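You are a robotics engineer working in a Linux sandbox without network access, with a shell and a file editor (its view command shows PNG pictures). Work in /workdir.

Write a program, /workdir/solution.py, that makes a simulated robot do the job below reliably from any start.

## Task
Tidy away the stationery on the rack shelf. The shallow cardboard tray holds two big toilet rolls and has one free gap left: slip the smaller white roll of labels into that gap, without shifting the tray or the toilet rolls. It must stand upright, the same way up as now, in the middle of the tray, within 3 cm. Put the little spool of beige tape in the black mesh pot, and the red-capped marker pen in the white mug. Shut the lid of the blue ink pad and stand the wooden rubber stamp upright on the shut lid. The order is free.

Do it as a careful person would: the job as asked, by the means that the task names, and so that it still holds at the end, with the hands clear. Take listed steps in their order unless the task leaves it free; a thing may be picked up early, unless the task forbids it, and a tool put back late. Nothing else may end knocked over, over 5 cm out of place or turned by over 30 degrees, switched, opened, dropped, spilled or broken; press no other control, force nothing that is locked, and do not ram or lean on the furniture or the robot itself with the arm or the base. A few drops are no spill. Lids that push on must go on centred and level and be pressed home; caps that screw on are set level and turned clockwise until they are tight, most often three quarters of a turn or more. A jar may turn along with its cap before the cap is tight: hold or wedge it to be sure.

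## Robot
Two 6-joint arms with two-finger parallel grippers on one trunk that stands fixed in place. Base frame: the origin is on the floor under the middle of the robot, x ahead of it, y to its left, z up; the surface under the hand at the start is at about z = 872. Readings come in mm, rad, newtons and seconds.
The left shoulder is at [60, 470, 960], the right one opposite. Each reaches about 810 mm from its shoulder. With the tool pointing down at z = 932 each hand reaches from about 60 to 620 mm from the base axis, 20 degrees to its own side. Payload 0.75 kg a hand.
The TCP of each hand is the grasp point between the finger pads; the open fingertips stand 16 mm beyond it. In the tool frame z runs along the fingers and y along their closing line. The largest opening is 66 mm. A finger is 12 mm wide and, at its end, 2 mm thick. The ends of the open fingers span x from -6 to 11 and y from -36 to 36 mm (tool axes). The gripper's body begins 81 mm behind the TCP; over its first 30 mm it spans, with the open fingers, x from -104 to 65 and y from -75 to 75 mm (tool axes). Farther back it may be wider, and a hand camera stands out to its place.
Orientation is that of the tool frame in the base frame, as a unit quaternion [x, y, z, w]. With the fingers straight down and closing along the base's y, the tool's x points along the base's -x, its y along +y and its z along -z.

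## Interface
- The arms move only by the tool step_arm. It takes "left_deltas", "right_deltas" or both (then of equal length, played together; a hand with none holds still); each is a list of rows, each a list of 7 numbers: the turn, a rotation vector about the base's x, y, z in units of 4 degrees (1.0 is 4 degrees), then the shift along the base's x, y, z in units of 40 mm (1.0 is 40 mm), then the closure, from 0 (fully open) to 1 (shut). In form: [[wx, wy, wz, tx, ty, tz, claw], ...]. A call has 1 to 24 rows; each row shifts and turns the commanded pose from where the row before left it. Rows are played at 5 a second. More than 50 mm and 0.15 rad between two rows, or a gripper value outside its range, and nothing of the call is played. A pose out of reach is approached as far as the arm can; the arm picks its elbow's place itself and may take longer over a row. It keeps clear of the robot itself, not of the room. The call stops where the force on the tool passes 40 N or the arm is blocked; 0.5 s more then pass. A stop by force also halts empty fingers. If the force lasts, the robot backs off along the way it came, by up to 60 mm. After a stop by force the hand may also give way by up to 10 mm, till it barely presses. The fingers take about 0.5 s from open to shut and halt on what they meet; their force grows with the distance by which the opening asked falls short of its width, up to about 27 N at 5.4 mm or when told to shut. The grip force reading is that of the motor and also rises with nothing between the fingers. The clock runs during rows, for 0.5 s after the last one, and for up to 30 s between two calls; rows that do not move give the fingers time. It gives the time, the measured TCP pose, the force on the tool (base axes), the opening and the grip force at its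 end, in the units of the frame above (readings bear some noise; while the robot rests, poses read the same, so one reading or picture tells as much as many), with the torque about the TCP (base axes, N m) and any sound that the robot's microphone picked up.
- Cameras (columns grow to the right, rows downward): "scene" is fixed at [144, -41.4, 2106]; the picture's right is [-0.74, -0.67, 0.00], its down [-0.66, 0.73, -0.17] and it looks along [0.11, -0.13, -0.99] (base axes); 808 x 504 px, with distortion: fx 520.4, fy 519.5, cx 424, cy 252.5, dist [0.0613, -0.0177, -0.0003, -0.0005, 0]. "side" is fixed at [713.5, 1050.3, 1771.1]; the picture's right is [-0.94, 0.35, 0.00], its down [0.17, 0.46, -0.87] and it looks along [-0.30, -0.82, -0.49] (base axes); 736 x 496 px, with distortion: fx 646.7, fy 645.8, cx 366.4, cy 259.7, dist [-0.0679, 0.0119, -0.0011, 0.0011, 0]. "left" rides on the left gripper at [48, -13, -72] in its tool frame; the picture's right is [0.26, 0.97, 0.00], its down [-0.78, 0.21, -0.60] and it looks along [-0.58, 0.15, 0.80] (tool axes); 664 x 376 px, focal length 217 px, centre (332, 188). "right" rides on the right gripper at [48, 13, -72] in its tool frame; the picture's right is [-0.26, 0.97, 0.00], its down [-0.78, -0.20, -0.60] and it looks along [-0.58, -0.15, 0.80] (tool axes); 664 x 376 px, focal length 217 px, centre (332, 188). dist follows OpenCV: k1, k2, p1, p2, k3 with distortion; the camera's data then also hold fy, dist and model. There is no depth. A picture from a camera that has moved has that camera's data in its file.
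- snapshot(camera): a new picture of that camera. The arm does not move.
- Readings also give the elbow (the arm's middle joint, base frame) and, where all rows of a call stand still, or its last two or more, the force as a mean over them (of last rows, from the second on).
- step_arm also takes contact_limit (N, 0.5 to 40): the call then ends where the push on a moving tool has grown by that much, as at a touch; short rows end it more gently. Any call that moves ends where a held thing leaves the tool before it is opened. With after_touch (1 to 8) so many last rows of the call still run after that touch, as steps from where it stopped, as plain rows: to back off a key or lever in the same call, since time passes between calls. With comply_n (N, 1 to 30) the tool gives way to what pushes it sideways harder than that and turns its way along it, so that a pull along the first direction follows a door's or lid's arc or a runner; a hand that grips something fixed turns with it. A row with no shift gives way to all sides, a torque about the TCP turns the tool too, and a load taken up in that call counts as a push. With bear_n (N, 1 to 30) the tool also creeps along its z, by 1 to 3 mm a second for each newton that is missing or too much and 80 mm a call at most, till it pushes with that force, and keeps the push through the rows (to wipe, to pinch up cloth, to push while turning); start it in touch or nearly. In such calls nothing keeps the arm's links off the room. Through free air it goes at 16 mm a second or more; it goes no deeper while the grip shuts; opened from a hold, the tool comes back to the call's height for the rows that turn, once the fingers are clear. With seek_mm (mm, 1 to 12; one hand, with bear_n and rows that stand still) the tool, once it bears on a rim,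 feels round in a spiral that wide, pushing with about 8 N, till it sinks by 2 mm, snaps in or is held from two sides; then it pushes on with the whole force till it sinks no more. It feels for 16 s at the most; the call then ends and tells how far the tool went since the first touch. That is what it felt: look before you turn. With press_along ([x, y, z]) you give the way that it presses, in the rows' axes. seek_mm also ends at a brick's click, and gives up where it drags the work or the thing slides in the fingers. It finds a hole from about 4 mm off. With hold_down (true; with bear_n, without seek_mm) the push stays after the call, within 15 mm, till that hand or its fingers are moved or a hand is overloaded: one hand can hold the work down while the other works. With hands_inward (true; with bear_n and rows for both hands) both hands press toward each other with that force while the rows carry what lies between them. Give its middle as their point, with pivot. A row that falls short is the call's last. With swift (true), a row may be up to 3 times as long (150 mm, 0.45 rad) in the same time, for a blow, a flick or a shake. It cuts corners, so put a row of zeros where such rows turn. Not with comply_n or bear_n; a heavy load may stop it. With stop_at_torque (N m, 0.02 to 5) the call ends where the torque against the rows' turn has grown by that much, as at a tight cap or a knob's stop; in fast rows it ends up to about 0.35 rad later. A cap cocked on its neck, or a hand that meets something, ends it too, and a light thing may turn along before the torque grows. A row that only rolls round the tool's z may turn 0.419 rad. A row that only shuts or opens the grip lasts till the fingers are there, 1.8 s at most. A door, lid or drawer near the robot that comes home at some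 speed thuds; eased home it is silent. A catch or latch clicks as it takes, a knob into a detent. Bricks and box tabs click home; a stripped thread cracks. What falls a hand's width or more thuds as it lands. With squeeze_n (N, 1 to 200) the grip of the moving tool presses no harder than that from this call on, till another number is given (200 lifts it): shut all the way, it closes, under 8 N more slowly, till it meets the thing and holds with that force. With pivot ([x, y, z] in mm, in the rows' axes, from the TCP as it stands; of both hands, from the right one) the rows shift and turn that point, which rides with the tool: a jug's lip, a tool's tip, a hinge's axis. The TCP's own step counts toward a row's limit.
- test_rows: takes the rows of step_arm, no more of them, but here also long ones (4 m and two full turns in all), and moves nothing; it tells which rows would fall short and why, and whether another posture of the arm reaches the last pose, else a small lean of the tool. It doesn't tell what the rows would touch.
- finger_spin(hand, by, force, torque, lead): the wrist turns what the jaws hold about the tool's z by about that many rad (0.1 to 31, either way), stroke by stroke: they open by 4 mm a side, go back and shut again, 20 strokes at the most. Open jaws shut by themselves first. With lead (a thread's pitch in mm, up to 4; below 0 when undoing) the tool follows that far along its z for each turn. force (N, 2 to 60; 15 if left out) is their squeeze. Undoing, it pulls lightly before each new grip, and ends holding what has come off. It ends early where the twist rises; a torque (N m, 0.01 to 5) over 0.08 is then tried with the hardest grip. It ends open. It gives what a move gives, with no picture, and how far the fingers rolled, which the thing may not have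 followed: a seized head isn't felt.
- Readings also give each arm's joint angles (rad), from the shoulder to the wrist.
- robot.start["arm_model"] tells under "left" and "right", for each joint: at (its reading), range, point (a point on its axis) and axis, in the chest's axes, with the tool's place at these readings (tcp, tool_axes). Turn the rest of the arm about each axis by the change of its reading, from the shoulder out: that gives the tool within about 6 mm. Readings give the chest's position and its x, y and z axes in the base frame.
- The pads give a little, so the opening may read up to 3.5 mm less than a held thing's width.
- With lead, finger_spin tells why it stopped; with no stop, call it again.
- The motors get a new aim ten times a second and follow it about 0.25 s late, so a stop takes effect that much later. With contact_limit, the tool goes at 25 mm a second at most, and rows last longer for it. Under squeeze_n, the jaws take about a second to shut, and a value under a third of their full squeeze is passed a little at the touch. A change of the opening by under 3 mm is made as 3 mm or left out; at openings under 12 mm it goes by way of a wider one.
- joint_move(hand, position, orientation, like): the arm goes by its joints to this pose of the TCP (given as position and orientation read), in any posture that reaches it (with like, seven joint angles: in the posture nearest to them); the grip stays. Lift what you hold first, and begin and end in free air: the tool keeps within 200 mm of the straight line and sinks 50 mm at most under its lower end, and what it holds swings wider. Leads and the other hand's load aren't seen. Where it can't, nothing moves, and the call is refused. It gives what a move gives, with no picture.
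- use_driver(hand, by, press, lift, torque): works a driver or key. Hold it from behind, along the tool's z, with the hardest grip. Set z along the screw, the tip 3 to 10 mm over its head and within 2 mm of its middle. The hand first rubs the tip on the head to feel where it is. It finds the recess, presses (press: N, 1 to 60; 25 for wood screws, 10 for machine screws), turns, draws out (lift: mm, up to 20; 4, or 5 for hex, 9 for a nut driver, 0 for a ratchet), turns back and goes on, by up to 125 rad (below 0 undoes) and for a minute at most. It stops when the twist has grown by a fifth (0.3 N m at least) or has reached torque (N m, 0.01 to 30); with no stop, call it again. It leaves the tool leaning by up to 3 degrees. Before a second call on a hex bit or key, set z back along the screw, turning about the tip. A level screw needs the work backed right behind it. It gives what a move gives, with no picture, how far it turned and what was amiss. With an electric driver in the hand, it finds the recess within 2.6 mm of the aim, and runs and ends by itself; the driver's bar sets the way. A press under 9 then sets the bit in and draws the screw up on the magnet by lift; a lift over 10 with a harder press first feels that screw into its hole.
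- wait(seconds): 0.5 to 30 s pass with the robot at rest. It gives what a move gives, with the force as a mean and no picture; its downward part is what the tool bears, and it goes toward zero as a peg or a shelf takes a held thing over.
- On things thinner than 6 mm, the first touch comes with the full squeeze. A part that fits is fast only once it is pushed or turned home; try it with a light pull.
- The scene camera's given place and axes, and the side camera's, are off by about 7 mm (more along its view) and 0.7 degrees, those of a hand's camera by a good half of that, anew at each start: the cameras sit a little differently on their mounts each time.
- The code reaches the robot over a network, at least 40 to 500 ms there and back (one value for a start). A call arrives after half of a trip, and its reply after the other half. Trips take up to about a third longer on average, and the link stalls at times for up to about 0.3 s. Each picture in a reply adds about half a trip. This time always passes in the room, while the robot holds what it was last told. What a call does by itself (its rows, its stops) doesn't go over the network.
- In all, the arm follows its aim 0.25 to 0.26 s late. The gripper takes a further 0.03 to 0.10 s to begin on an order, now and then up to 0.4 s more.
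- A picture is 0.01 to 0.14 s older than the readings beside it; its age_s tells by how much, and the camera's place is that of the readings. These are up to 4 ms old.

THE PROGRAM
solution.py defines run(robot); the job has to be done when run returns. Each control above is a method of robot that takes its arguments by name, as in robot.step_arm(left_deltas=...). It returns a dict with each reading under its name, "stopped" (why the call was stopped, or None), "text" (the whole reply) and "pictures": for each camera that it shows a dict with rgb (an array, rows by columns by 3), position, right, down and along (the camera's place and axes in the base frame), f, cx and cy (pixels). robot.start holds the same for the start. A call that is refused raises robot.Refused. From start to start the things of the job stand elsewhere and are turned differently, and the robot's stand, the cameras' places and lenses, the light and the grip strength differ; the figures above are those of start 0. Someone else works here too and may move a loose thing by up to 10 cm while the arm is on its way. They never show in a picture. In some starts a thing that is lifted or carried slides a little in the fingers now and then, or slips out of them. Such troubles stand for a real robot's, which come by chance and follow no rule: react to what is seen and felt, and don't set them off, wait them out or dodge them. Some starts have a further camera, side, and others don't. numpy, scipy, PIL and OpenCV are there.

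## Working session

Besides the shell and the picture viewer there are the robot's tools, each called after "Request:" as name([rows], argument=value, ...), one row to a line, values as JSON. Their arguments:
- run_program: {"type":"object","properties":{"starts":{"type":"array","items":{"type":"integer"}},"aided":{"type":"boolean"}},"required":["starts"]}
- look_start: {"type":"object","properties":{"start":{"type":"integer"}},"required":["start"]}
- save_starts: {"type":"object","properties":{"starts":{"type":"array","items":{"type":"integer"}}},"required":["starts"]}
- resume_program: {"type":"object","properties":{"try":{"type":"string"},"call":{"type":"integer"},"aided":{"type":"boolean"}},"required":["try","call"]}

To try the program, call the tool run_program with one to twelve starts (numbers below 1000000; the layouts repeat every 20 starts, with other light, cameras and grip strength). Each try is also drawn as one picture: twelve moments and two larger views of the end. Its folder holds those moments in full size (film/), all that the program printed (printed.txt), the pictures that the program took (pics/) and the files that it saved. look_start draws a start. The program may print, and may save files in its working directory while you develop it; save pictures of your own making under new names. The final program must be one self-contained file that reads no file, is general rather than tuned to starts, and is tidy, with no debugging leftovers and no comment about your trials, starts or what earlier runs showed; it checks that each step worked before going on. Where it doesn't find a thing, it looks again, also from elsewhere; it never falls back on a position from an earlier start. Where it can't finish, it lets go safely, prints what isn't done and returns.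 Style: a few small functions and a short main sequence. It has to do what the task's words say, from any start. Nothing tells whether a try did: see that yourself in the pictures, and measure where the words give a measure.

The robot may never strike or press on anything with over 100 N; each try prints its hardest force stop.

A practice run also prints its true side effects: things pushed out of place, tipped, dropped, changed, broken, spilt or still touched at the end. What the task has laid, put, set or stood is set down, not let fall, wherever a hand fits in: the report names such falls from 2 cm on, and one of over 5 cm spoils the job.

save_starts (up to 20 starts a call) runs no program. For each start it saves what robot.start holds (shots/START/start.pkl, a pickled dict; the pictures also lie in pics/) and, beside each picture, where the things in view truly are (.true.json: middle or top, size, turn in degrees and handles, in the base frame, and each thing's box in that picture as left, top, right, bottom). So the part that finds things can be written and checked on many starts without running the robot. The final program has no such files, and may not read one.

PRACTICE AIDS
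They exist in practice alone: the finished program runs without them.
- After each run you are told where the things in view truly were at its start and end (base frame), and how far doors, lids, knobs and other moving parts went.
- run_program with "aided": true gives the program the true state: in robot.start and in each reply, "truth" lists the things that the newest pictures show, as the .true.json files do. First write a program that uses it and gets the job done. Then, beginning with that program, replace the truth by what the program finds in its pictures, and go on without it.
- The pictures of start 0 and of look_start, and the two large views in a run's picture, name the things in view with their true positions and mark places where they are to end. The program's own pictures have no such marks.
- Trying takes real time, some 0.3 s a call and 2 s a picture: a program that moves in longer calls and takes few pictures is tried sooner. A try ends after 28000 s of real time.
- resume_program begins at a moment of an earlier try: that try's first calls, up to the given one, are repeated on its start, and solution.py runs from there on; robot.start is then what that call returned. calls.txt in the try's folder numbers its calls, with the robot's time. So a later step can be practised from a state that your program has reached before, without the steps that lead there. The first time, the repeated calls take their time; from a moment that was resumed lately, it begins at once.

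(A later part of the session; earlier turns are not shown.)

```bash
cd /workdir && cat src/d_arm.py src/e_world.py
```

```text
class Arm:
    """An arm that is asked for true poses: it allows for its joints' offsets and dead bands."""

    OFFSETS = np.array([1.5, 1.5, 2, 4, 4, 4]) * DEG
    DRIFT = np.array([2, 2, 2, 0.35 * DEG, 0.35 * DEG, 0.35 * DEG])
    MOUNT = np.array([4, 4, 4, 0.3 * DEG, 0.3 * DEG, 0.3 * DEG])
    DEAD_BAND = 0.85 * np.array([0.3, 1.1, 0.55, 0.6, 0.3, 0.25]) * DEG
    WIDE, ALOFT = 66.0, SHELF + 125

    def __init__(self, robot, side, belief):
        self.robot, self.side, self.belief = robot, side, belief
        model, chest = robot.start['arm_model'][side], np.array(robot.start['chest position'])
        self.chain = Chain(model, chest)
        tool = frame(chest + model['tcp'], Rotation.from_matrix(np.transpose(model['tool_axes'])).as_matrix())
        self.nominal_mount = np.linalg.inv(tool) @ camera_pose(robot.start['pictures'][side])
        self.home = frame(self.chain.shoulder + (230, 0, 190), tool_axes(0))
        self.joints, self.opening = self.chain.joints(tool), robot.start[side + '_grip_width']
        self.wind_up, self.closure, self.calibrations, self.load = np.zeros(6), 0.0, 0, None
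        self.offsets = belief.add(self.offset_spread())
        self.drift, self.mount = belief.add(np.diag(self.DRIFT ** 2)), belief.add(np.diag(self.MOUNT ** 2))
        hulls = finger_hulls(self.opening)
        self.fingers = Thing('fingers', [Part(c, INK, lined=i < 2) for i, c in enumerate(hulls[:4])], 1.1)
        self.fingers.base, self.fingers.slot, self.fingers.holder = np.eye(4), belief.add(np.zeros((6, 6))), self

    def offset_spread(self):
        """The joints may be off by degrees, but in such a way that the TCP stays within millimetres."""
        working = np.array([0, 0.4, 1.2, 0, 1.5, 0])
        levers = np.array([between(self.chain.pose(working), self.chain.pose(working + step))[:3] / 1e-3
                           for step in 1e-3 * np.eye(6)])
        return np.linalg.inv(np.diag(self.OFFSETS ** -2) + levers @ levers.T / 4 ** 2)

    def pose(self, joints=None):
        joints = self.joints if joints is None else joints
        return moved(self.chain.pose(joints + self.belief.mean[self.offsets]), self.belief.mean[self.drift])

    def solve(self, pose):
        return self.chain.joints(moved(pose, -self.belief.mean[self.drift])) - self.belief.mean[self.offsets]

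    def lens(self):
        """The camera's pose in the tool frame."""
        return moved(self.nominal_mount, self.belief.mean[self.mount])

    def camera(self):
        return self.pose() @ self.lens()

    def grasp(self):
        """The tool's pose in the frame of the thing that it holds."""
        return np.linalg.inv(moved(self.load.base, self.belief.mean[self.load.slot]))

    def note(self, reading):
        """Take in a new reading of the tool's pose."""
        travel = np.linalg.norm(between(self.chain.pose(self.joints), reading) * (1, 1, 1, 150, 150, 150))
        self.belief.fade(self.drift, np.exp(-travel / 250), self.DRIFT)
        self.joints = self.chain.joints(reading)

    def view(self):
        picture = self.robot.snapshot(camera=self.side)['pictures'][self.side]
        self.note(camera_pose(picture) @ np.linalg.inv(self.nominal_mount))
        return View(picture)

    def play(self, rows, **options):
        for first in range(0, len(rows), 24):
            try:
                reply = self.robot.step_arm(**{self.side + '_deltas': rows[first:first + 24]}, **options)
            except self.robot.Refused as refusal:
                raise Setback(refusal) from None
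            axes = Rotation.from_quat(reply[self.side + '_orientation']).as_matrix()
            self.note(frame(reply[self.side + '_position'], axes))
            self.opening = reply[self.side + '_grip_width']
            if reply['stopped']:
                self.wind_up = np.zeros(6)
                raise Setback(reply['stopped'])

    def follow(self, poses):
        """Pass through poses; each joint's command leads it by its dead band."""
        rows, joints, aim = [], self.joints, self.chain.pose(self.joints + self.wind_up)
        for target in map(self.solve, poses):
            if np.abs(target - joints).max() > 1:
                raise Setback('the way would flip the wrist')
            lead = self.wind_up + (target - joints) * self.DEAD_BAND / (0.025 * DEG)
            self.wind_up, joints = np.clip(lead, -self.DEAD_BAND, self.DEAD_BAND), target
            twist = between(aim, self.chain.pose(joints + self.wind_up))
            count = int(max(np.linalg.norm(twist[:3]) / 42, np.linalg.norm(twist[3:]) / 0.14)) + 1
            rows += count * [[*(twist[3:] / (4 * DEG * count)), *(twist[:3] / (40 * count)), self.closure]]
            aim = moved(aim, twist)
        self.play(rows + [[0, 0, 0, 0, 0, 0, self.closure]])

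    def grip(self, opening):
        self.closure = 1 - opening / self.WIDE
        self.play(2 * [[0, 0, 0, 0, 0, 0, self.closure]])

    def line(self, goal, pace=20):
        """Go straight, by `pace` mm a row."""
        start = self.pose()
        twist = between(start, goal)
        count = int(np.linalg.norm(twist * (1, 1, 1, 150, 150, 150)) / pace) + 1
        self.follow([self.chain.within_reach(moved(start, twist * (k + 1) / count)) for k in range(count)])

    def settle(self, goal, pace=20, tolerance=0.8):
        """Go straight, then take up what the joints' friction has left."""
        for _ in range(4):
            self.line(goal, pace)
            if np.linalg.norm(between(self.pose(), self.chain.within_reach(goal))[:3]) < tolerance:
                break

    def outer_points(self):
        points = [*finger_hulls(self.opening), box((-113, 61), (-28, 28), [-90]), box((-37, 29), (-75, 75), [-70])]
        if self.load:
            points.append(placed(np.linalg.inv(self.grasp()), np.vstack(self.load.hulls())))
        return np.vstack(points)

    def aloft(self, pose):
        """The pose, raised till hand and load pass over everything on the shelf."""
        points = self.outer_points()
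        for _ in range(3):
            pose = self.chain.within_reach(shifted(pose, max(self.ALOFT - placed(pose, points)[:, 2].min(), 0) * UP))
        return pose

    def travel(self, goal):
        """Rise, then swing over to the place above the goal."""
        if self.aloft(self.pose())[2, 3] > self.pose()[2, 3] + 8:
            self.line(self.aloft(self.pose()))
        end = self.solve(self.aloft(goal))
        count = int(np.abs((end - self.joints) / (0.06, 0.07, 0.1, 0.12, 0.12, 0.13)).max() + 0.9)
        if count:
            self.follow([self.aloft(self.pose(joints)) for joints in np.linspace(self.joints, end, count + 1)[1:]])


# ---------------------------------------------------------------- the things on the shelf

class World:
    """The arms and the things, and what the pictures have told about them."""

    FOUND, KEPT = 0.76, 0.55
    FIT_NOISE = np.diag(np.square([0.3, 0.3, 0.6, 0.3 * DEG, 0.3 * DEG, 0.3 * DEG]))
    STANDING, HELD = (1.5, 1.5, 0.3, 0.1, 0.1, 2), (2, 2, 2, 4, 4, 4)
    LOOKOUTS = ((440, -290), (280, -280), (280, -70), (420, -90), (300, -520), (490, -540), (310, 130), (430, 130),
                (200, 40), (200, -200), (210, -420), (230, -660), (400, -660), (560, -400), (520, -140))

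    def __init__(self, robot):
        self.belief, self.view = Filter(), None
        self.right, self.left = Arm(robot, 'right', self.belief), Arm(robot, 'left', self.belief)
        self.rolls = [toilet_roll(), toilet_roll()]
        self.labels, self.tape, self.pot, self.mug = label_roll(), tape_spool(), pen_pot(), mug()
        self.pen, self.stamp, self.pad = marker_pen(), rubber_stamp(), ink_pad()
        self.tray, self.rack = cardboard_tray(), rack()
        self.things = [*self.rolls, self.pad, self.labels, self.mug, self.pot, self.tape, self.pen, self.stamp]
        for thing in self.things:
            thing.slot, thing.missing = self.belief.add(np.zeros((6, 6))), True

    def pose(self, thing):
        if thing is self.tray:
            a, b = sorted((self.pose(roll)[:3, 3] for roll in self.rolls), key=lambda place: place[1])
            return frame((a + b) / 2, about_z(np.arctan2(b[1] - a[1], b[0] - a[0])))
        pose = moved(thing.base, self.belief.mean[thing.slot])
        return thing.holder.pose() @ pose if thing.holder else pose

    def expect(self, thing, pose, sigma, holder=None):
        """Start afresh on a thing's pose, given in the holder's frame if it has one."""
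        thing.base, thing.holder, thing.missing = pose, holder, False
        self.belief.fade(thing.slot, 0, np.multiply(sigma, (1, 1, 1, DEG, DEG, DEG)))

    def scene(self, without=(), seen_from=np.eye(4)):
        known = [thing for thing in self.things if not thing.missing and not thing.stowed]
        known += [self.tray] if all(roll.base is not None for roll in self.rolls) else []
        return [(thing, np.linalg.inv(seen_from) @ self.pose(thing)) for thing in known if thing not in without]

    def outline(self, thing, camera):
        return Outline(self.view, thing, np.linalg.inv(camera) @ self.pose(thing), self.scene([thing], camera))

    def fit(self, arm, thing, start, least, in_view):
        """Fit a thing from the pose `start` on, and take the fit in if it has the support and share in view asked."""
        def relative():
            return np.linalg.inv(arm.camera()) @ self.pose(thing)
        jacobian = self.belief.jacobian(relative, (arm.offsets, arm.drift, arm.mount, thing.slot))
        spread = jacobian @ self.belief.cov @ jacobian.T + self.FIT_NOISE
        others = self.scene([thing], arm.camera())
        twist, information = fit_outline(self.view, thing, relative(), spread, others, start)
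        support, share = Outline(self.view, thing, moved(relative(), twist), others).support()
        good = support[0] > least * thing.clarity and share[0] > in_view and twist @ np.linalg.solve(spread, twist) < 30
        if good:
            self.belief.update(jacobian, spread, twist, information)
        return good

    def track(self, arm, thing, shifts):
        """Look for a thing, in each of its forms, at shifts from where it is expected."""
        camera, usual, trials = arm.camera(), thing.parts, []
        shifts = shifts @ camera[:3, :3]
        for thing.parts in thing.forms:
            support, share = self.outline(thing, camera).support(shifts)
            scores = support * (share > 0.25) - 0.004 * np.linalg.norm(shifts, axis=1) + 0.03 * (thing.parts is usual)
            trials.append((scores.max(), shifts[scores.argmax()], thing.parts))
        _, shift, thing.parts = max(trials, key=lambda trial: trial[0])
        start = shifted(np.linalg.inv(camera) @ self.pose(thing), shift)
        good = self.fit(arm, thing, start, *((self.KEPT, 0.25) if thing.parts is usual else (self.FOUND, 0.5)))
        thing.parts = thing.parts if good else usual
        return good

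    def candidates(self, arm, thing, area):
        """The best supported upright poses of a thing on free places of an area of the shelf."""
        camera, found = arm.camera(), []
        to_camera, others = np.linalg.inv(camera), self.scene([thing], camera)
        taken = [(other, np.linalg.inv(pose)) for other, pose in self.scene([thing])
                 if not other.holder and not (other is self.tray and thing in self.rolls)]
        steps = box(np.arange(-22.5, 23, 3), np.arange(-22.5, 23, 3), [0])
        for tile in box(*(np.arange(low + 24, high + 24, 48) for low, high in area.T), [SHELF]):
            spots = placed(to_camera, tile + steps + (thing.key or thing.parts[1].corners[:, 2].max()) * UP)
            tints, keep = (values[0] for values in self.view.at(self.view.pixels(spots)[None]))
            keep &= np.linalg.norm(spots, axis=1) < 480
            if thing.key:
                keep &= likeness(tints - tint(STEEL), thing.parts[0].tint - tint(STEEL)) > 0.8
            for other, to_other in taken if keep.any() else ():
                keep &= other.distance(placed(to_other, tile + steps + 2 * UP)) > 5
            for yaw in thing.yaws if keep.any() else ():
                pose, shifts = to_camera @ frame(tile, about_z(yaw * DEG)), steps[keep] @ camera[:3, :3]
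                support, share = Outline(self.view, thing, pose, others).support(shifts, 2.5)
                scores = support * np.clip(share / 0.3 - 1.2, 0, 1)
                found.append((scores.max(), shifted(pose, shifts[scores.argmax()])))
        return [pose for score, pose in sorted(found, key=lambda item: -item[0])[:3] if score > 0.35 * thing.clarity]

    def search(self, arm, thing, area):
        """Look for a thing all over an area, given by two corners."""
        before = thing.base, thing.missing, self.belief.mean.copy(), self.belief.cov.copy()
        for pose in self.candidates(arm, thing, area):
            self.expect(thing, arm.camera() @ pose, (50, 50, 0.3, 0.1, 0.1, 30 if thing.key else 0))
            if self.fit(arm, thing, pose, self.FOUND, 0.65):
                return True
            thing.base, thing.missing, self.belief.mean[:], self.belief.cov[:] = before
        return False

    def look(self, arm):
        """Take a picture. Returns the things that it shows, and those that it should show but does not."""
        self.view, shown, absent = arm.view(), [], []
        span = np.arange(-12, 12.1, 1.5)
        if arm.calibrations < 3 and arm.opening > arm.WIDE - 1:
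            arm.calibrations += self.track(arm, arm.fingers, box(span, span, span))
        self.view.cover([placed(np.linalg.inv(arm.lens()), hull) for hull in finger_hulls(arm.opening)])
        if arm.load:
            self.expect(arm.load, np.linalg.inv(arm.grasp()), self.HELD, arm)
        for thing in sorted(self.things, key=lambda thing: (thing.missing, not thing.holder)):
            if thing.stowed or thing.holder not in (None, arm):
                continue
            if thing.missing:
                shown += [thing] * self.search(arm, thing, WORK_AREA)
                continue
            share = self.outline(thing, arm.camera()).support()[1][0]
            shifts = box(span[::2], span[::2], span[::2]) if thing.holder else box(span, span, [0])
            if share > 0.25 and self.track(arm, thing, shifts):
                shown.append(thing)
            elif share > 0.5:
                found = not thing.holder and self.search(arm, thing, self.pose(thing)[:2, 3] + [[-140], [140]])
                (shown if found else absent).append(thing)
        return shown, absent

    def use(self, arm):
        """Make room for an arm by sending the other one home."""
        other = self.left if arm is self.right else self.right
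        if np.linalg.norm(between(other.pose(), other.home)[:3]) > 60:
            other.travel(other.home)
        return arm

    def sweep(self, things):
        """Look from place after place until none of the things is missing."""
        places = np.array(self.LOOKOUTS)
        if things[0].base is not None:
            places = places[np.argsort(np.linalg.norm(places + (20, 0) - self.pose(things[0])[:2, 3], axis=1))]
        for x, y in places:
            if not any(thing.missing for thing in things):
                return
            arm = self.use(self.left if y > 0 else self.right)
            arm.travel(frame((x, y, SHELF + 245), tool_axes(-0.25 if y > 0 else 0.25)))
            self.look(arm)
        if any(thing.missing for thing in things):
            raise Setback('not found: ' + ', '.join(thing.name for thing in things if thing.missing))

    def viewpoints(self, arm, thing):
        """Poses from which the hand's camera has a close and free view of a thing, the best first."""
        place, rated = self.pose(thing)[:3, 3], []
        self.view.cover([placed(np.linalg.inv(arm.lens()), hull) for hull in finger_hulls(arm.opening)])
        x, y, _ = place - arm.chain.shoulder
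        held = arm.load and np.linalg.inv(arm.lens()) @ np.linalg.inv(arm.grasp())
        for turn, shift in product((0, -0.7, 0.7), box((-60, -20, 20, 60), (-70, 0, 70), (170, 205))):
            axes = tool_axes(np.arctan2(y, x) + turn)
            pose = arm.aloft(frame(place + axes @ shift * (1, 1, -1), axes))
            camera, joints = pose @ arm.lens(), arm.solve(pose)
            others = self.scene([thing, arm.load], camera) + ([(arm.load, held)] if arm.load else [])
            relative = np.linalg.inv(camera) @ self.pose(thing)
            share = Outline(self.view, thing, relative, others).support()[1][0]
            slant = np.hypot(*(camera[:2, 3] - place[:2]))
            if abs(pose[1, 3] + 115) < 585 and (joints == joints.clip(*Chain.RANGE)).all():
                rated.append((share - slant / 700 - 0.02 * np.abs(joints - arm.joints).sum(), pose))
        return [pose for _, pose in sorted(rated, key=lambda item: -item[0])]

    def inspect(self, arm, thing):
        """Make sure of a thing's place by a look from close by."""
        for choice in (0, 5, 12):
            self.sweep([thing])
            poses = self.viewpoints(self.use(arm), thing)
            if poses:
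                arm.travel(poses[min(choice, len(poses) - 1)])
                if thing in self.look(arm)[0]:
                    return
            thing.missing = choice > 0
        raise Setback(f'no clear view of the {thing.name}')
```

```bash
cd /workdir && cat src/f_handling.py src/g_job.py dbg_tail.py
```

```text
# ---------------------------------------------------------------- planning and handling

PICK_HEIGHTS, PLACE_HEIGHTS = (110, 60, 25, 0), (112, 75, 40, 12, 0)
TOO_RISKY = 90


def pinch(point, heading, tilt=0.0, roll=0.0, depth=11):
    """The tool's pose when a point lies between the pads, `depth` beyond the TCP."""
    axes = tool_axes(heading, tilt, roll)
    return frame(point - axes @ (5.3, 0, depth), axes)


def way_in(arm, pose, heights, direction=UP):
    """Poses that lead down to a pose."""
    return [arm.chain.within_reach(shifted(pose, h * direction)) if h else pose for h in heights]


def risk_meter(world, arm, opening, without=(), load=np.zeros((0, 3))):
    """A function that rates a list of tool poses by how near they come to joint limits and obstacles."""
    hand = gripper_skin(opening)
    obstacles = []
    for thing, pose in world.scene(without) + [(world.rack, frame(SHELF * UP))]:
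        corners = placed(pose, np.vstack(thing.hulls()))
        obstacles.append((thing, np.linalg.inv(pose), corners.min(0) - 20, corners.max(0) + 20))

    def risk(poses):
        joints = np.array([arm.solve(pose) for pose in poses])
        beyond = np.maximum(Chain.RANGE[0] - joints, joints - Chain.RANGE[1]).max()
        total = 4 * np.exp(min(beyond / 0.08, 0)) + 2000 * max(beyond, 0) + 2 * np.abs(joints[:, 3]).max()
        total += 50 * max(*map(arm.chain.overreach, poses), 0.2) - 10 + 200 * (np.abs(np.diff(joints, axis=0)) > 1).any()
        points = np.vstack([placed(pose, hand) for pose in poses] + [placed(pose, load) + 8 * UP for pose in poses])
        gaps = [placed(poses[-1], hand[hand[:, 2] < -10])[:, 2].min() - SHELF]
        low_corner, high_corner = points.min(0), points.max(0)
        for thing, to_thing, low, high in obstacles:
            if (low < high_corner).all() and (high > low_corner).all():
                near = points[points[:, 2] < high[2]]
                near = near[((near > low) & (near < high)).all(1)]
                gaps.append(thing.distance(placed(to_thing, near)).min(initial=30))
        return total + sum(40 * np.exp(-gap / 3) if gap > 0 else 40 - 30 * gap for gap in gaps)
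    return risk


def minimise(cost, bounds):
    best = differential_evolution(cost, bounds, seed=0, popsize=max(8, 24 // len(bounds)), maxiter=6 * len(bounds),
                                  tol=0.02, mutation=(0.4, 0.9), recombination=0.85, polish=False)
    return best.fun, best.x


class Errand:
    """Taking a thing to a target and setting it down.

    `grasps` are pairs of a tool pose in the thing's frame and a cost. `goal(values, grasp)` gives the thing's
    last pose and its cost, for values within `bounds`; the thing comes in against `direction`."""

    def __init__(self, world, thing, target, grasps, opening, width, goal, bounds, direction=UP):
        self.world, self.thing, self.target, self.grasps = world, thing, target, grasps
        self.opening, self.width, self.goal, self.bounds, self.direction = opening, width, goal, bounds, direction

    def placing_cost(self, arm, grasp):
        load = placed(np.linalg.inv(grasp), skin(self.thing.hulls(), 7))
        risk = risk_meter(self.world, arm, min(self.opening, self.width + 12), [self.thing], load)

        def cost(values):
            pose, extra = self.goal(values, grasp)
            return extra + risk(way_in(arm, pose @ grasp, PLACE_HEIGHTS, self.direction))
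        return cost

    def choose(self, arms):
        """The arm, the grasp and the tool's pose at the pick that are best for both ends of the errand."""
        picks, best = [], (2 * TOO_RISKY, None)
        turns = np.arange(0, 360, 10) if len(self.thing.yaws) == 1 else (0,) if self.thing is self.world.pen else \
            np.arange(0, 360, 15)
        for arm in arms:
            risk = risk_meter(self.world, arm, self.opening, [self.thing])
            for grasp, extra in self.grasps:
                poses = [self.world.pose(self.thing) @ frame(axes=about_z(turn * DEG)) @ grasp for turn in turns]
                costs = [risk(way_in(arm, pose, PICK_HEIGHTS)) for pose in poses]
                picks.append((min(costs) + extra, arm, poses[np.argmin(costs)]))
        for cost, arm, pose in sorted(picks, key=lambda pick: pick[0]):
            grasp = np.linalg.inv(self.world.pose(self.thing)) @ pose
            if cost < min(best[0] - 8, TOO_RISKY):
                total = cost + minimise(self.placing_cost(arm, grasp), self.bounds)[0]
                best = min(best, (total, arm, grasp), key=lambda plan: plan[0])
        if best[1] is None:
            raise Setback(f'no safe way to take the {self.thing.name}')
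        return best[1:]

    def watch(self, arm, thing, planned):
        """Look, and give up the approach if the thing is no longer where the plan has it."""
        absent = self.world.look(arm)[1]
        change = between(planned, self.world.pose(thing)) * (1, 1, 1, 60, 60, 60)
        if thing in absent or np.linalg.norm(change) > 16:
            raise Setback(f'the {thing.name} has moved')

    def pick(self, arm, grasp):
        world, thing = self.world, self.thing
        planned = world.pose(thing)
        world.use(arm).travel(way_in(arm, planned @ grasp, PICK_HEIGHTS)[0])
        for height in PICK_HEIGHTS[1:]:
            move = arm.line if height > 30 else arm.settle
            move(shifted(world.pose(thing) @ grasp, height * UP), 20 if height else 7)
            self.watch(arm, thing, planned)
            if height > 30:
                arm.grip(self.opening)
        arm.grip(0)
        if abs(arm.opening - self.width) > 6:
            raise Setback(f'the fingers missed the {thing.name}')
        arm.load = thing
        world.expect(thing, np.linalg.inv(arm.pose()) @ world.pose(thing), world.HELD, arm)
        arm.line(shifted(arm.pose(), 15 * UP), 5)
        world.look(arm)

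    def place(self, arm):
        world = self.world
        world.inspect(arm, self.target)
        planned = world.pose(self.target)
        cost, values = minimise(self.placing_cost(arm, arm.grasp()), self.bounds)
        if cost > 1.5 * TOO_RISKY:
            raise Setback(f'no safe way to set the {self.thing.name} down')

        def tool(height):
            return shifted(self.goal(values, arm.grasp())[0] @ arm.grasp(), height * self.direction)
        arm.travel(tool(PLACE_HEIGHTS[0]))
        for height in PLACE_HEIGHTS[:-1]:
            arm.settle(tool(height), 12, 1.2)
            self.watch(arm, self.target, planned)
            if self.placing_cost(arm, arm.grasp())(values) > cost + 40:
                raise Setback(f'the {self.thing.name} has slid in the fingers')
        arm.settle(tool(0), 4)
        self.release(arm)

    def release(self, arm):
        world, thing = self.world, self.thing
        pose = world.pose(thing)
        arm.load = None
        world.expect(thing, pose, (3, 3, 1.5, 3, 3, 5 if thing.key else 0))
        arm.grip(min(self.opening, self.width + 14))
        arm.line(shifted(arm.pose(), 35 * UP), 9)
        arm.travel(arm.pose())
        arm.grip(arm.WIDE)

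    def run(self, arms):
        self.world.inspect(arms[0], self.thing)
        arm, grasp = self.choose(arms)
        self.pick(arm, grasp)
        self.place(arm)


# ---------------------------------------------------------------- the job

def nearer_arms(world, thing):
    place = world.pose(thing)[:3, 3]
    return sorted((world.left, world.right), key=lambda arm: np.linalg.norm(place - arm.chain.shoulder))


def labels_are_in_gap(world):
    for roll in world.rolls:
        world.sweep([roll])
    world.inspect(world.right, world.labels)
    pose = np.linalg.inv(world.pose(world.tray)) @ world.pose(world.labels)
    return np.hypot(*pose[:2, 3]) < 27 and pose[2, 3] < 10 and pose[2, 2] > 0.98


def put_labels_in_gap(world):
    """One finger goes into the core. The roll comes in from the side where the gap widens."""
    def goal(values, _):
        return world.pose(world.tray) @ frame((0, 17, 4.5), about_z(values[0])), 0
    grasps = [(pinch((0, side * 20.5, 39), 0, depth=16), 0) for side in (-1, 1)]
    direction = UP + 0.3 * world.pose(world.tray)[:3, 1]
    Errand(world, world.labels, world.rolls[0], grasps, 37, 23, goal, [(-np.pi, np.pi)], direction).run([world.right])


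def holds(world, container, thing, zone, colour, area):
    """Whether a look into the container shows the thing's colour. If it does not, the thing has to be found."""
    for _ in range(2):
        world.inspect(world.right, container)
        pose = np.linalg.inv(world.right.camera()) @ world.pose(container)
        if not thing.stowed or world.view.area(placed(pose, zone), colour) > area:
            return thing.stowed
    thing.stowed, thing.missing = False, True
    return False


def stow(world, thing, container, grasps, opening, width, stem):
    """Lower a thing into a container as far as the hand fits. `stem(grasp)` is the frame at its lower end."""
    def goal(values, grasp):
        yaw, lean_x, lean_y, x, y, fall = values
        foot = world.pose(container)[:3, 3] + (x, y, container.hollow[1] + 1 + fall)
        pose = frame(foot, spin((lean_x, lean_y, 0)) @ about_z(yaw)) @ np.linalg.inv(stem(grasp))
        return pose, fall + 3 * max(fall - 32, 0) + 12 * np.hypot(lean_x, lean_y)
    bounds = [(-np.pi, np.pi), (-0.4, 0.4), (-0.4, 0.4), (-18, 18), (-18, 18), (2, 42)]
    Errand(world, thing, container, grasps, opening, width, goal, bounds).run([world.right])
    thing.stowed = True


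def tape_is_in_pot(world):
    return holds(world, world.pot, world.tape, lathe((30, 10), (30, 35)), BEIGE, 300)


def put_tape_in_pot(world):
    """The spool is held by its upper pin, so that the fingers follow it into the pot."""
    grasps = [(pinch((0, 0, 32.5 + 5 * np.cos(tilt) + 5 * np.sin(tilt)), 0, tilt), 10 * tilt)
              for tilt in np.array([10, 20, 30]) * DEG]
    stow(world, world.tape, world.pot, grasps, 26, 7, lambda _: np.eye(4))


def pen_is_in_mug(world):
    return holds(world, world.mug, world.pen, lathe((35, 95), (65, 125), (35, 140)), RED, 40)


def put_pen_in_mug(world):
    """The pen is taken aslant near one end, so that the other end can hang down."""
    def stem(grasp):
        x, turn = (110.6, -90) if grasp[0, 3] < 44 else (-23, 90)
        return frame((x, 0, PEN_AXIS), about_y(turn * DEG))
    grasps = [(pinch((x, 0, 1.8 + 4.9 * np.sin(tilt)), heading, tilt, roll, depth=16), 0)
              for x, heading in ((14, 0), (76, np.pi)) for roll in (0, np.pi) for tilt in np.array([20, 30, 42]) * DEG]
    stow(world, world.pen, world.mug, grasps, 36, 16, stem)


def lid_angle(world):
    return LID_ANGLES[world.pad.forms.index(world.pad.parts)]


def lid_is_shut(world):
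    world.sweep([world.pad])
    world.inspect(nearer_arms(world, world.pad)[0], world.pad)
    return lid_angle(world) == 0


def shut_lid(world):
    """The shut fingertips come down behind the lid and lead it round its hinge."""
    def arc(values):
        angles = np.linspace(lid_angle(world) + 24, -1, 21)
        tips = [placed(world.pose(world.pad) @ lid_frame(angle), (0, -54, 6)) for angle in angles]
        return [pinch(tip + 5 * np.sin(values[1]) * UP, *values, depth=16) for tip in tips]

    def cost(values):
        poses = arc(values)
        return 20 * values[1] + past_pad(way_in(arm, poses[0], PICK_HEIGHTS)) + past_others(poses[::4])
    arm, planned = nearer_arms(world, world.pad)[0], world.pose(world.pad)
    past_pad, past_others = risk_meter(world, arm, 0), risk_meter(world, arm, 0, [world.pad])
    risk, values = minimise(cost, [(-np.pi, np.pi), (0, 0.7), (-np.pi, np.pi)])
    if risk > TOO_RISKY:
        raise Setback('no safe way to the lid')
    world.use(arm).travel(shifted(arc(values)[0], PICK_HEIGHTS[0] * UP))
    arm.line(shifted(arc(values)[0], 50 * UP))
    Errand(world, *7 * [None]).watch(arm, world.pad, planned)
    arm.grip(0)
    arm.settle(arc(values)[0], 12, 2)
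    arm.follow([arm.chain.within_reach(pose) for pose in arc(values)])
    arm.settle(arc(values)[-1], 3, 2)
    world.pad.parts = world.pad.forms[0]
    arm.travel(arm.pose())
    arm.grip(arm.WIDE)


def stamp_is_on_lid(world):
    if not lid_is_shut(world):
        raise Setback('the lid is not shut')
    world.sweep([world.stamp])
    world.inspect(nearer_arms(world, world.stamp)[0], world.stamp)
    pose = np.linalg.inv(world.pose(world.pad)) @ world.pose(world.stamp)
    return np.hypot(*pose[:2, 3]) < 20 and pose[2, 3] > 8 and pose[2, 2] > 0.98


def stand_stamp_on_lid(world):
    def goal(values, _):
        return world.pose(world.pad) @ frame((0, 0, 15.5), about_z(values[0])), 4 * abs(np.sin(values[0]))
    grasps = [(pinch((0, 0, 60), 0, tilt, depth=3), 20 * tilt) for tilt in np.array([0, 12, 24, 36, 48]) * DEG]
    Errand(world, world.stamp, world.pad, grasps, 56, 30, goal, [(-np.pi, np.pi)]).run(nearer_arms(world, world.stamp))


STEPS = (('the label roll is not in the gap', labels_are_in_gap, put_labels_in_gap),
         ('the pen is not in the mug', pen_is_in_mug, put_pen_in_mug),
         ('the tape is not in the pot', tape_is_in_pot, put_tape_in_pot),
         ('the lid is not shut', lid_is_shut, shut_lid),
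         ('the stamp is not on the lid', stamp_is_on_lid, stand_stamp_on_lid))


def recover(world):
    for arm in (world.left, world.right):
        if arm.load:
            arm.load.missing, arm.load.base, arm.load.holder = True, world.pose(arm.load), None
            arm.load = None
        arm.grip(max(arm.opening, 30))
        arm.travel(arm.pose())
        arm.grip(arm.WIDE)


def achieve(world, is_done, do):
    for _ in range(4):
        try:
            if is_done(world):
                return True
            do(world)
        except Setback as setback:
            print('setback:', setback)
            recover(world)
    return False


def run(robot):
    world = World(robot)
    world.sweep(world.things)
    undone = [complaint for complaint, is_done, do in STEPS if not achieve(world, is_done, do)]
    for arm in (world.left, world.right):
        arm.travel(arm.home)
    print('not done: ' + '; '.join(undone) if undone else 'all done')


# ======================= development only =======================
import pickle as _pk, time as _tm
np.set_printoptions(precision=1, suppress=True, linewidth=220)
_LOG = []
_NAMES = {'label roll': 'label roll', 'tape spool': 'tape roll on its spool', 'mesh pot': 'pen pot', 'mug': 'mug', 'marker pen': 'marker pen', 'stamp': 'rubber stamp', 'ink pad': 'ink pad', 'toilet roll': 'toilet roll'}
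class _Rob:
    def __init__(s, r): s.r = r; s.start = r.start; s.Refused = r.Refused; s.n = 0; s.truth = None; s.t = 0
    def step_arm(s, **k):
        s.n += 1; r = s.r.step_arm(**k); s.t = r['time']; s.last = r
        _LOG.append(('step', k, r))
        extra = [l for l in r['text'].split('\n') if not l.startswith(('time', 'left_', 'right_', 'chest', 'left joints', 'right joints', 'truth', 'stops so far'))]
        if extra: print(f'   [{s.n}] t={s.t}', ' | '.join(extra)[:300])
        return r
    def snapshot(s, camera):
        s.n += 1; r = s.r.snapshot(camera=camera); s.truth = r.get('truth'); s.pic = r['pictures'][camera]
        _LOG.append(('snap', camera, r)); return r
def _overlay(w, arm, shown):
    im = np.ascontiguousarray(arm.robot.pic['rgb'][:, :, ::-1]); v = w.view
    for t, p in w.scene((), arm.camera()):
        o = Outline(v, t, p, w.scene([t], arm.camera()))
        if len(o.points):
            for u in v.pixels(o.points):
                if abs(u).max() < 3000: cv2.circle(im, tuple(np.round(u).astype(int)), 0, (0, 255, 0) if t in shown else (0, 0, 255), -1)
    cv2.putText(im, str(arm.robot.n), (4, 370), 0, .7, (0, 255, 255), 2)
    cv2.imwrite(f'ov_{arm.robot.n:03d}.jpg', im, [cv2.IMWRITE_JPEG_QUALITY, 92])
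_look = World.look
def look(w, arm):
    t0 = _tm.time(); shown, absent = _look(w, arm); rb = arm.robot; out = []
    for t in shown + absent:
        sup, sh = w.outline(t, arm.camera()).support(); P = w.pose(t)
        x = f"{'' if t in shown else '!'}{t.name[:4]} {sup[0]:.2f}/{sh[0]:.1f}"
        if t is w.pad: x += f'@{lid_angle(w)}'
        if t.holder: x += f'{P[:3,3]}tilt{np.degrees(np.arccos(P[2,2])):.0f}'
        out.append(x)
    print(f'[{rb.n}] t={rb.t} {arm.side[0]} {arm.pose()[:3,3].round()} w{arm.opening:.0f} {_tm.time()-t0:.1f}s:', ' '.join(out))
    if rb.truth and _FOCUS:
        for t in _FOCUS:
            c = [x for x in rb.truth if x['name'] == _NAMES[t.name]]
            if c and t.base is not None:
                P = w.pose(t); mid = placed(P, {'marker pen': (43.8, 0, 9), 'stamp': (0, 0, 39), 'tape spool': (0, 0, 21), 'label roll': (0, 0, 26), 'mesh pot': (0, 0, 49), 'mug': (0, 0, 47), 'ink pad': (0, 0, 7), 'toilet roll': (0, 0, 53)}[t.name])
                c = min(c, key=lambda x: np.linalg.norm(x['centre'] - mid)); ce = np.array(c['centre'])
                if t.name == 'mug': ce = ce - about_z(c['yaw'] * DEG)[:, 0] * 19
                print(f"        {t.name[:5]} true {ce} tilt {c.get('tilt')} err {mid-ce}")
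    _overlay(w, arm, shown); return shown, absent
World.look = look
_FOCUS = []
_choose = Errand.choose
def choose(s, arms):
    _FOCUS[:] = [s.thing, s.target]; t0 = _tm.time(); arm, g = _choose(s, arms); P = s.world.pose(s.thing) @ g
    print(f'== {s.thing.name}: {arm.side} tool z {P[:3,2]*100} q {np.degrees(arm.solve(P))} ({_tm.time()-t0:.0f}s)'); return arm, g
Errand.choose = choose
_min = minimise
def minimise(c, b):
    f, x = _min(c, b); print(f'      plan {f:.1f}', x.round(2).tolist()); return f, x
_grip = Arm.grip
def grip(s, o):
    _grip(s, o); print(f"   [{s.robot.n}] grip {o} -> {s.opening} F{s.robot.last[s.side+'_finger_force']}")
Arm.grip = grip
_settle = Arm.settle
def settle(s, g, *a):
    n = s.robot.n; _settle(s, g, *a); print(f"   [{s.robot.n}] settle x{s.robot.n-n} err {between(s.chain.within_reach(g), s.pose())*(1,1,1,57,57,57)} F{s.robot.last[s.side+'_wrist_force']}")
Arm.settle = settle
_run = run
def run(robot):
    rb = _Rob(robot); t0 = _tm.time()
    try: _run(rb)
    finally:
        print('calls', rb.n, 'sim', rb.t, 'real', round(_tm.time() - t0))
        _pk.dump((robot.start, _LOG), open('log.pkl', 'wb'))
```

```bash
cd /workdir && cat fr.py fr2.py && ls runs runs/006_start9 && wc -l runs/006_start9/printed.txt && cut -c1-200 runs/006_start9/printed.txt | sed -n 1,130p
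```

```text
import pickle,glob,time,sys
exec(compile(''.join(open(f).read() for f in sorted(glob.glob('/workdir/src/[a-z]*.py'))),'src','exec'))
np.set_printoptions(precision=2,suppress=True,linewidth=200)
def series(path):
    st,L=pickle.load(open(path,'rb')); out=[]
    ch={h:Chain(st['arm_model'][h],np.array(st['chest position'])) for h in ('left','right')}
    P=lambda r,h:frame(r[h+'_position'],Rotation.from_quat(r[h+'_orientation']).as_matrix())
    aim={h:P(st,h) for h in ch}
    for n,(kind,k,r) in enumerate(L):
        if kind!='step': continue
        h='left' if 'left_deltas' in k else 'right'; qs=[]
        for row in k[h+'_deltas']:
            aim[h]=moved(aim[h],np.r_[np.array(row[3:6])*40,np.array(row[:3])*4*DEG]); qs.append(ch[h].joints(aim[h]))
        if r['stopped']: aim[h]=P(r,h)
        out.append((n+1,h,np.array(qs),ch[h].joints(P(r,h)),r))
    return out
if __name__=='__main__':
    S=series(sys.argv[1]); prev={}
    for n,h,qs,q,r in S:
        if h in prev and any(a<=n<=b for a,b in eval(sys.argv[2])): print(n,len(qs),'dcmd',(qs[-1]-prev[h][0])/DEG,'dq',(q-prev[h][1])/DEG,'lag',(qs[-1]-q)/DEG)
        prev[h]=(qs[-1],q)
from fr import *
for path in sys.argv[1:]:
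  S=series(path)
  for arm in ('right','left'):
    D=[]; prev=None; pd=None
    for n,h,qs,q,r in S:
        if h!=arm: continue
        if prev is not None and not r['stopped']:
            dc=(qs[-1]-prev[0])/DEG; dq=(q-prev[1])/DEG
            last=(qs[-2]-(qs[-3] if len(qs)>2 else prev[0]))/DEG
            if pd is not None: D.append((len(qs),dc,dq,pd.copy()))
            pd=np.where(abs(last)>.02,np.sign(last),0 if pd is None else pd)
        prev=(qs[-1],q)
    print(arm)
    for j in range(6):
        rev=np.array([(abs(dc[j]),(dc[j]-dq[j])*np.sign(dc[j])) for n,dc,dq,pd in D if n<=3 and dc[j]*pd[j]<-.3 and dq[j]*np.sign(dc[j])>.08 and abs(dc).max()<4]).reshape(-1,2)
        con=np.array([(abs(dc[j]),(dc[j]-dq[j])*np.sign(dc[j])) for n,dc,dq,pd in D if n<=3 and dc[j]*pd[j]>.02 and abs(dc).max()<4]).reshape(-1,2)
        st=np.array([dq[j]*pd[j] for n,dc,dq,pd in D if abs(dc).max()<.001])
        pc=lambda a:np.percentile(a,(10,50,90)) if len(a) else ''
        print(j,'rev',len(rev),pc(rev[:,1]),'cont',len(con),pc(con[:,1]),'still',len(st),pc(st))
runs:
002_start0
003_start0
003_start3
003_start9
004_start9
005_start1
005_start11
005_start12
005_start13
005_start15
005_start16
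005_start3
005_start5
005_start7
005_start9
006_start9

runs/006_start9:
calls.txt
film
film.png
log.pkl
ov_002.jpg
ov_004.jpg
ov_006.jpg
ov_008.jpg
ov_010.jpg
ov_012.jpg
ov_015.jpg
ov_023.jpg
ov_025.jpg
ov_028.jpg
ov_034.jpg
ov_039.jpg
ov_048.jpg
ov_050.jpg
ov_053.jpg
ov_059.jpg
ov_064.jpg
ov_073.jpg
ov_075.jpg
ov_078.jpg
ov_082.jpg
ov_086.jpg
ov_089.jpg
ov_092.jpg
ov_098.jpg
ov_103.jpg
ov_108.jpg
ov_113.jpg
ov_123.jpg
ov_125.jpg
ov_128.jpg
ov_134.jpg
ov_136.jpg
ov_139.jpg
ov_142.jpg
ov_146.jpg
ov_151.jpg
ov_156.jpg
ov_161.jpg
ov_171.jpg
ov_173.jpg
ov_175.jpg
ov_178.jpg
ov_184.jpg
ov_189.jpg
ov_192.jpg
ov_195.jpg
ov_201.jpg
ov_206.jpg
ov_212.jpg
ov_214.jpg
ov_216.jpg
ov_219.jpg
ov_222.jpg
ov_225.jpg
ov_228.jpg
ov_231.jpg
ov_234.jpg
ov_236.jpg
ov_238.jpg
ov_240.jpg
ov_242.jpg
ov_244.jpg
ov_246.jpg
ov_248.jpg
ov_255.jpg
ov_257.jpg
ov_259.jpg
ov_262.jpg
ov_265.jpg
ov_268.jpg
ov_271.jpg
ov_274.jpg
ov_277.jpg
ov_279.jpg
ov_281.jpg
ov_283.jpg
ov_285.jpg
ov_287.jpg
ov_289.jpg
ov_291.jpg
ov_298.jpg
ov_300.jpg
ov_302.jpg
ov_305.jpg
ov_308.jpg
ov_311.jpg
ov_314.jpg
ov_317.jpg
ov_320.jpg
ov_322.jpg
ov_324.jpg
ov_326.jpg
ov_328.jpg
ov_330.jpg
ov_332.jpg
ov_334.jpg
ov_341.jpg
ov_344.jpg
ov_359.jpg
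ov_361.jpg
ov_363.jpg
ov_365.jpg
ov_368.jpg
ov_374.jpg
ov_379.jpg
ov_382.jpg
ov_386.jpg
ov_392.jpg
ov_397.jpg
ov_402.jpg
ov_407.jpg
ov_418.jpg
ov_420.jpg
pics
printed.txt
solution.py
722 runs/006_start9/printed.txt
[2] t=2.5 r [ 439. -293. 1116.] w66 6.6s: toil 0.80/1.0 mug 0.58/1.0
[4] t=11.5 r [ 277. -278. 1118.] w66 6.4s: toil 0.80/0.8 labe 0.72/1.0 tape 0.89/1.0 mark 0.79/1.0 stam 0.82/1.0
[6] t=20.4 r [ 281.  -69. 1112.] w66 4.2s: toil 0.76/0.3 labe 0.80/1.0 mug 0.57/0.9 tape 0.92/1.0 mark 0.80/1.0 stam 0.85/1.0 ink  0.82/0.8@100 mesh 0.64/1.0
[8] t=26.1 r [ 422.  -90. 1115.] w66 1.9s: toil 0.84/0.8 mesh 0.77/0.9 toil 0.87/0.9
[10] t=31.2 r [ 366. -296. 1082.] w66 1.0s: toil 0.81/1.0 toil 0.73/0.4 labe 0.80/1.0 mesh 0.71/0.3 mark 0.77/1.0
[12] t=33.5 r [ 364. -289. 1077.] w66 0.8s: toil 0.82/1.0 toil 0.72/0.3 labe 0.82/1.0 mesh 0.71/0.3 mark 0.78/1.0
      plan 29.9 [-1.39]
      plan 32.5 [-1.69]
== label roll: right tool z [  -0.    0. -100.] q [ 32.9  -1.7 118.7   1.5  62.  122.8] (2s)
[15] t=41.1 r [ 322. -294.  987.] w66 0.9s: labe 0.70/1.0 mark 0.79/1.0
        label true [ 290. -284.  898.] tilt 0 err [-4.5  0.6  0. ]
        toile true [ 488. -340.  925.] tilt 0 err [-3.8  0.3 -0.3]
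setback: the label roll has moved
   [16] grip 65.9 -> 65.9 F0.1
   [17] grip 66.0 -> 65.9 F0.0
   [18] grip 65.9 -> 65.9 F0.1
   [21] grip 66.0 -> 65.9 F0.1
[23] t=53.9 r [ 308. -283. 1043.] w66 0.8s: toil 0.83/1.0 labe 0.81/1.0 tape 0.87/1.0 mark 0.76/0.9
        label true [ 290. -284.  898.] tilt 0 err [-4.7  0.1  0. ]
        toile true [ 488. -340.  925.] tilt 0 err [-3.8  0.2 -0.3]
[25] t=56.2 r [ 305. -284. 1041.] w66 1.1s: toil 0.82/1.0 labe 0.83/1.0 tape 0.87/1.0 mark 0.78/0.8
        label true [ 290. -284.  898.] tilt 0 err [-4.7 -0.   0. ]
        toile true [ 488. -340.  925.] tilt 0 err [-3.6  0.1 -0.3]
      plan 29.9 [-1.38]
      plan 32.8 [-2.0]
== label roll: right tool z [  -0.    0. -100.] q [ 35.9  -4.  121.5   1.2  61.7 125.9] (2s)
[28] t=64.0 r [ 303. -290.  987.] w66 0.7s: labe 0.71/1.0 mark 0.80/0.9
        label true [ 290. -284.  898.] tilt 0 err [-4.5  0.2  0. ]
        toile true [ 488. -340.  925.] tilt 0 err [-3.4  0.2 -0.3]
   [29] grip 37 -> 37.0 F0.1
   [33] settle x4 err [-2.9  2.2  0.3  0.7  0.5 -0.2] F[12.2, 7.7, -0.3]
[34] t=71.6 r [ 303. -287.  952.] w37 0.8s: labe 0.70/0.8 mark 0.79/0.6
        label true [ 290. -284.  898.] tilt 0 err [-4.4  0.3  0.1]
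        toile true [ 488. -340.  925.] tilt 0 err [-3.3  0.2 -0.3]
   [38] settle x4 err [ 2.  -0.6  4.2  0.3 -0.7  0.3] F[2.0, -9.3, 37.3]
[39] t=78.2 r [ 308. -290.  932.] w36 0.8s: labe 0.65/0.8 mark 0.75/0.7
        label true [ 290. -283.  898.] tilt 0 err [-4.3 -0.8  0.1]
        toile true [ 488. -340.  925.] tilt 0 err [-3.3  0.1 -0.3]
   [40] t=80.0 stops so far: 1, the hardest at 44 N | stopped in row 1 (right hand): the force on the tool passed its limit at 44 N (the readings are from after the stop); the commanded pose is now th
setback: stopped in row 1 (right hand): the force on the tool passed its limit at 44 N (the readings are from after the stop); the commanded pose is now the measured one
   [41] t=81.3 stops so far: 1, the hardest at 44 N
   [41] grip 65.9 -> 65.9 F0.1
   [42] t=82.6 stops so far: 1, the hardest at 44 N
   [42] grip 66.0 -> 65.9 F0.1
   [43] t=84.3 stops so far: 1, the hardest at 44 N
   [43] grip 30 -> 30.2 F0.0
   [44] t=86.4 stops so far: 1, the hardest at 44 N
   [45] t=87.9 stops so far: 1, the hardest at 44 N
   [46] t=89.4 stops so far: 1, the hardest at 44 N
   [46] grip 66.0 -> 65.9 F0.1
   [47] t=93.4 stops so far: 1, the hardest at 44 N
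[48] t=93.4 r [ 310. -283. 1042.] w66 1.2s: toil 0.83/1.0 labe 0.80/1.0 tape 0.87/1.0 mark 0.77/0.8
        label true [ 289. -283.  898.] tilt 0 err [-3.7 -0.6  0.1]
        toile true [ 488. -340.  925.] tilt 0 err [-3.4  0.2 -0.3]
   [49] t=95.8 stops so far: 1, the hardest at 44 N
[50] t=95.8 r [ 305. -284. 1041.] w66 1.1s: toil 0.82/1.0 labe 0.80/1.0 tape 0.87/1.0 mark 0.77/0.8
        label true [ 289. -283.  898.] tilt 0 err [-3.8 -0.7  0.1]
        toile true [ 488. -340.  925.] tilt 0 err [-3.2 -0.1 -0.3]
      plan 29.8 [-1.38]
      plan 32.7 [-2.0]
== label roll: right tool z [  -0.1   -0.  -100. ] q [ 36.2  -4.  121.4   1.1  61.7 126.3] (1s)
   [51] t=101.8 stops so far: 1, the hardest at 44 N
   [52] t=103.6 stops so far: 1, the hardest at 44 N
[53] t=103.6 r [ 303. -287.  984.] w66 0.8s: labe 0.72/1.0 mark 0.81/0.8
        label true [ 289. -283.  898.] tilt 0 err [-3.7 -0.4  0.1]
        toile true [ 488. -340.  925.] tilt 0 err [-3.2  0.2 -0.3]
   [54] t=105.8 stops so far: 1, the hardest at 44 N
   [54] grip 37 -> 37.0 F0.0
   [55] t=107.3 stops so far: 1, the hardest at 44 N
   [56] t=108.6 stops so far: 1, the hardest at 44 N
   [57] t=110.0 stops so far: 1, the hardest at 44 N
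   [58] t=111.2 stops so far: 1, the hardest at 44 N
   [58] settle x4 err [-2.9  2.5 -0.4  0.2  0.3 -0.3] F[8.9, 5.3, 1.9]
[59] t=111.2 r [ 303. -286.  952.] w37 0.9s: labe 0.69/0.8 mark 0.80/0.6 !mug 0.02/0.5
        label true [ 289. -283.  898.] tilt 0 err [-3.7 -0.3  0.1]
        toile true [ 488. -340.  925.] tilt 0 err [-3.1  0.2 -0.3]
   [60] t=114.0 stops so far: 1, the hardest at 44 N
   [61] t=115.4 stops so far: 1, the hardest at 44 N
   [62] t=116.7 stops so far: 1, the hardest at 44 N
   [63] t=118.0 stops so far: 1, the hardest at 44 N
   [63] settle x4 err [ 1.9 -0.5  4.   0.3 -0.8 -0.2] F[1.5, -10.3, 31.9]
[64] t=118.0 r [ 307. -289.  932.] w36 0.9s: labe 0.65/0.8 mark 0.76/0.7
        label true [ 290. -282.  898.] tilt 0 err [-4.6 -1.3  0.1]
        toile true [ 488. -340.  925.] tilt 0 err [-3.1  0.2 -0.3]
   [65] t=119.9 stops so far: 2, the hardest at 44 N | stopped in row 1 (right hand): the force on the tool passed its limit at 40 N (the readings are from after the stop); the commanded pose is now t
setback: stopped in row 1 (right hand): the force on the tool passed its limit at 40 N (the readings are from after the stop); the commanded pose is now the measured one
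   [66] t=121.2 stops so far: 2, the hardest at 44 N
   [66] grip 65.9 -> 65.9 F0.0
   [67] t=122.5 stops so far: 2, the hardest at 44 N
   [67] grip 66.0 -> 65.9 F0.1
   [68] t=123.8 stops so far: 2, the hardest at 44 N
   [68] grip 30 -> 29.5 F0.2
   [69] t=125.9 stops so far: 2, the hardest at 44 N
   [70] t=127.2 stops so far: 2, the hardest at 44 N
   [71] t=128.8 stops so far: 2, the hardest at 44 N
   [71] grip 66.0 -> 65.7 F0.1
   [72] t=132.4 stops so far: 2, the hardest at 44 N
[73] t=132.4 r [ 306. -278. 1041.] w66 1.0s: toil 0.83/1.0 toil 0.66/0.3 labe 0.69/1.0 tape 0.86/1.0 mark 0.77/0.8
        label true [ 287. -282.  898.] tilt 0 err [-2.2 -1.2  0.1]
        toile true [ 488. -340.  925.] tilt 0 err [-3.1  0.4 -0.3]
   [74] t=135.0 stops so far: 2, the hardest at 44 N
[75] t=135.0 r [ 307. -287. 1044.] w66 0.9s: toil 0.82/1.0 labe 0.76/1.0 tape 0.85/0.9 mark 0.75/0.9
        label true [ 287. -282.  898.] tilt 0 err [-2.3 -1.3  0.1]
        toile true [ 488. -340.  925.] tilt 0 err [-2.9  0.  -0.3]
      plan 30.8 [-1.38]
      plan 33.8 [-2.0]
== label roll: right tool z [  -0.1   -0.1 -100. ] q [ 36.4  -4.1 121.5   1.   61.8 126.6] (2s)
   [76] t=141.3 stops so far: 2, the hardest at 44 N
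   [77] t=143.0 stops so far: 2, the hardest at 44 N
[78] t=143.0 r [ 304. -290.  984.] w66 0.7s: labe 0.70/1.0 mark 0.83/0.8
        label true [ 287. -282.  898.] tilt 0 err [-2.5 -0.9  0.1]
        toile true [ 488. -340.  925.] tilt 0 err [-3.   0.4 -0.3]
   [79] t=145.2 stops so far: 2, the hardest at 44 N
   [79] grip 37 -> 36.5 F0.1
   [80] t=146.7 stops so far: 2, the hardest at 44 N
   [81] t=148.0 stops so far: 2, the hardest at 44 N
   [81] settle x2 err [ 0.1 -0.3 -0.3 -0.2  0.  -0.2] F[-0.9, 1.4, 7.3]
[82] t=148.0 r [ 305. -289.  952.] w36 1.0s: labe 0.67/0.9 mark 0.80/0.6 !mug -0.03/0.5
        label true [ 287. -282.  898.] tilt 0 err [-2.5 -0.8  0.2]
        toile true [ 488. -340.  925.] tilt 0 err [-3.   0.4 -0.3]
   [83] t=150.8 stops so far: 2, the hardest at 44 N
   [84] t=152.2 stops so far: 2, the hardest at 44 N
   [85] t=153.5 stops so far: 2, the hardest at 44 N
   [85] settle x3 err [-0.6 -0.4 -0.  -0.   0.3 -0.1] F[-8.4, -7.3, -1.4]
[86] t=153.5 r [ 305. -286.  928.] w36 0.8s: labe 0.60/0.8 mark 0.77/0.6
        label true [ 287. -284.  898.] tilt 0 err [-2.5  0.9  0.2]
        toile true [ 488. -340.  925.] tilt 0 err [-3.   0.2 -0.3]
   [87] t=155.8 stops so far: 2, the hardest at 44 N
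   [87] grip 0 -> 24.1 F33.0
   [88] t=157.7 stops so far: 2, the hardest at 44 N
```

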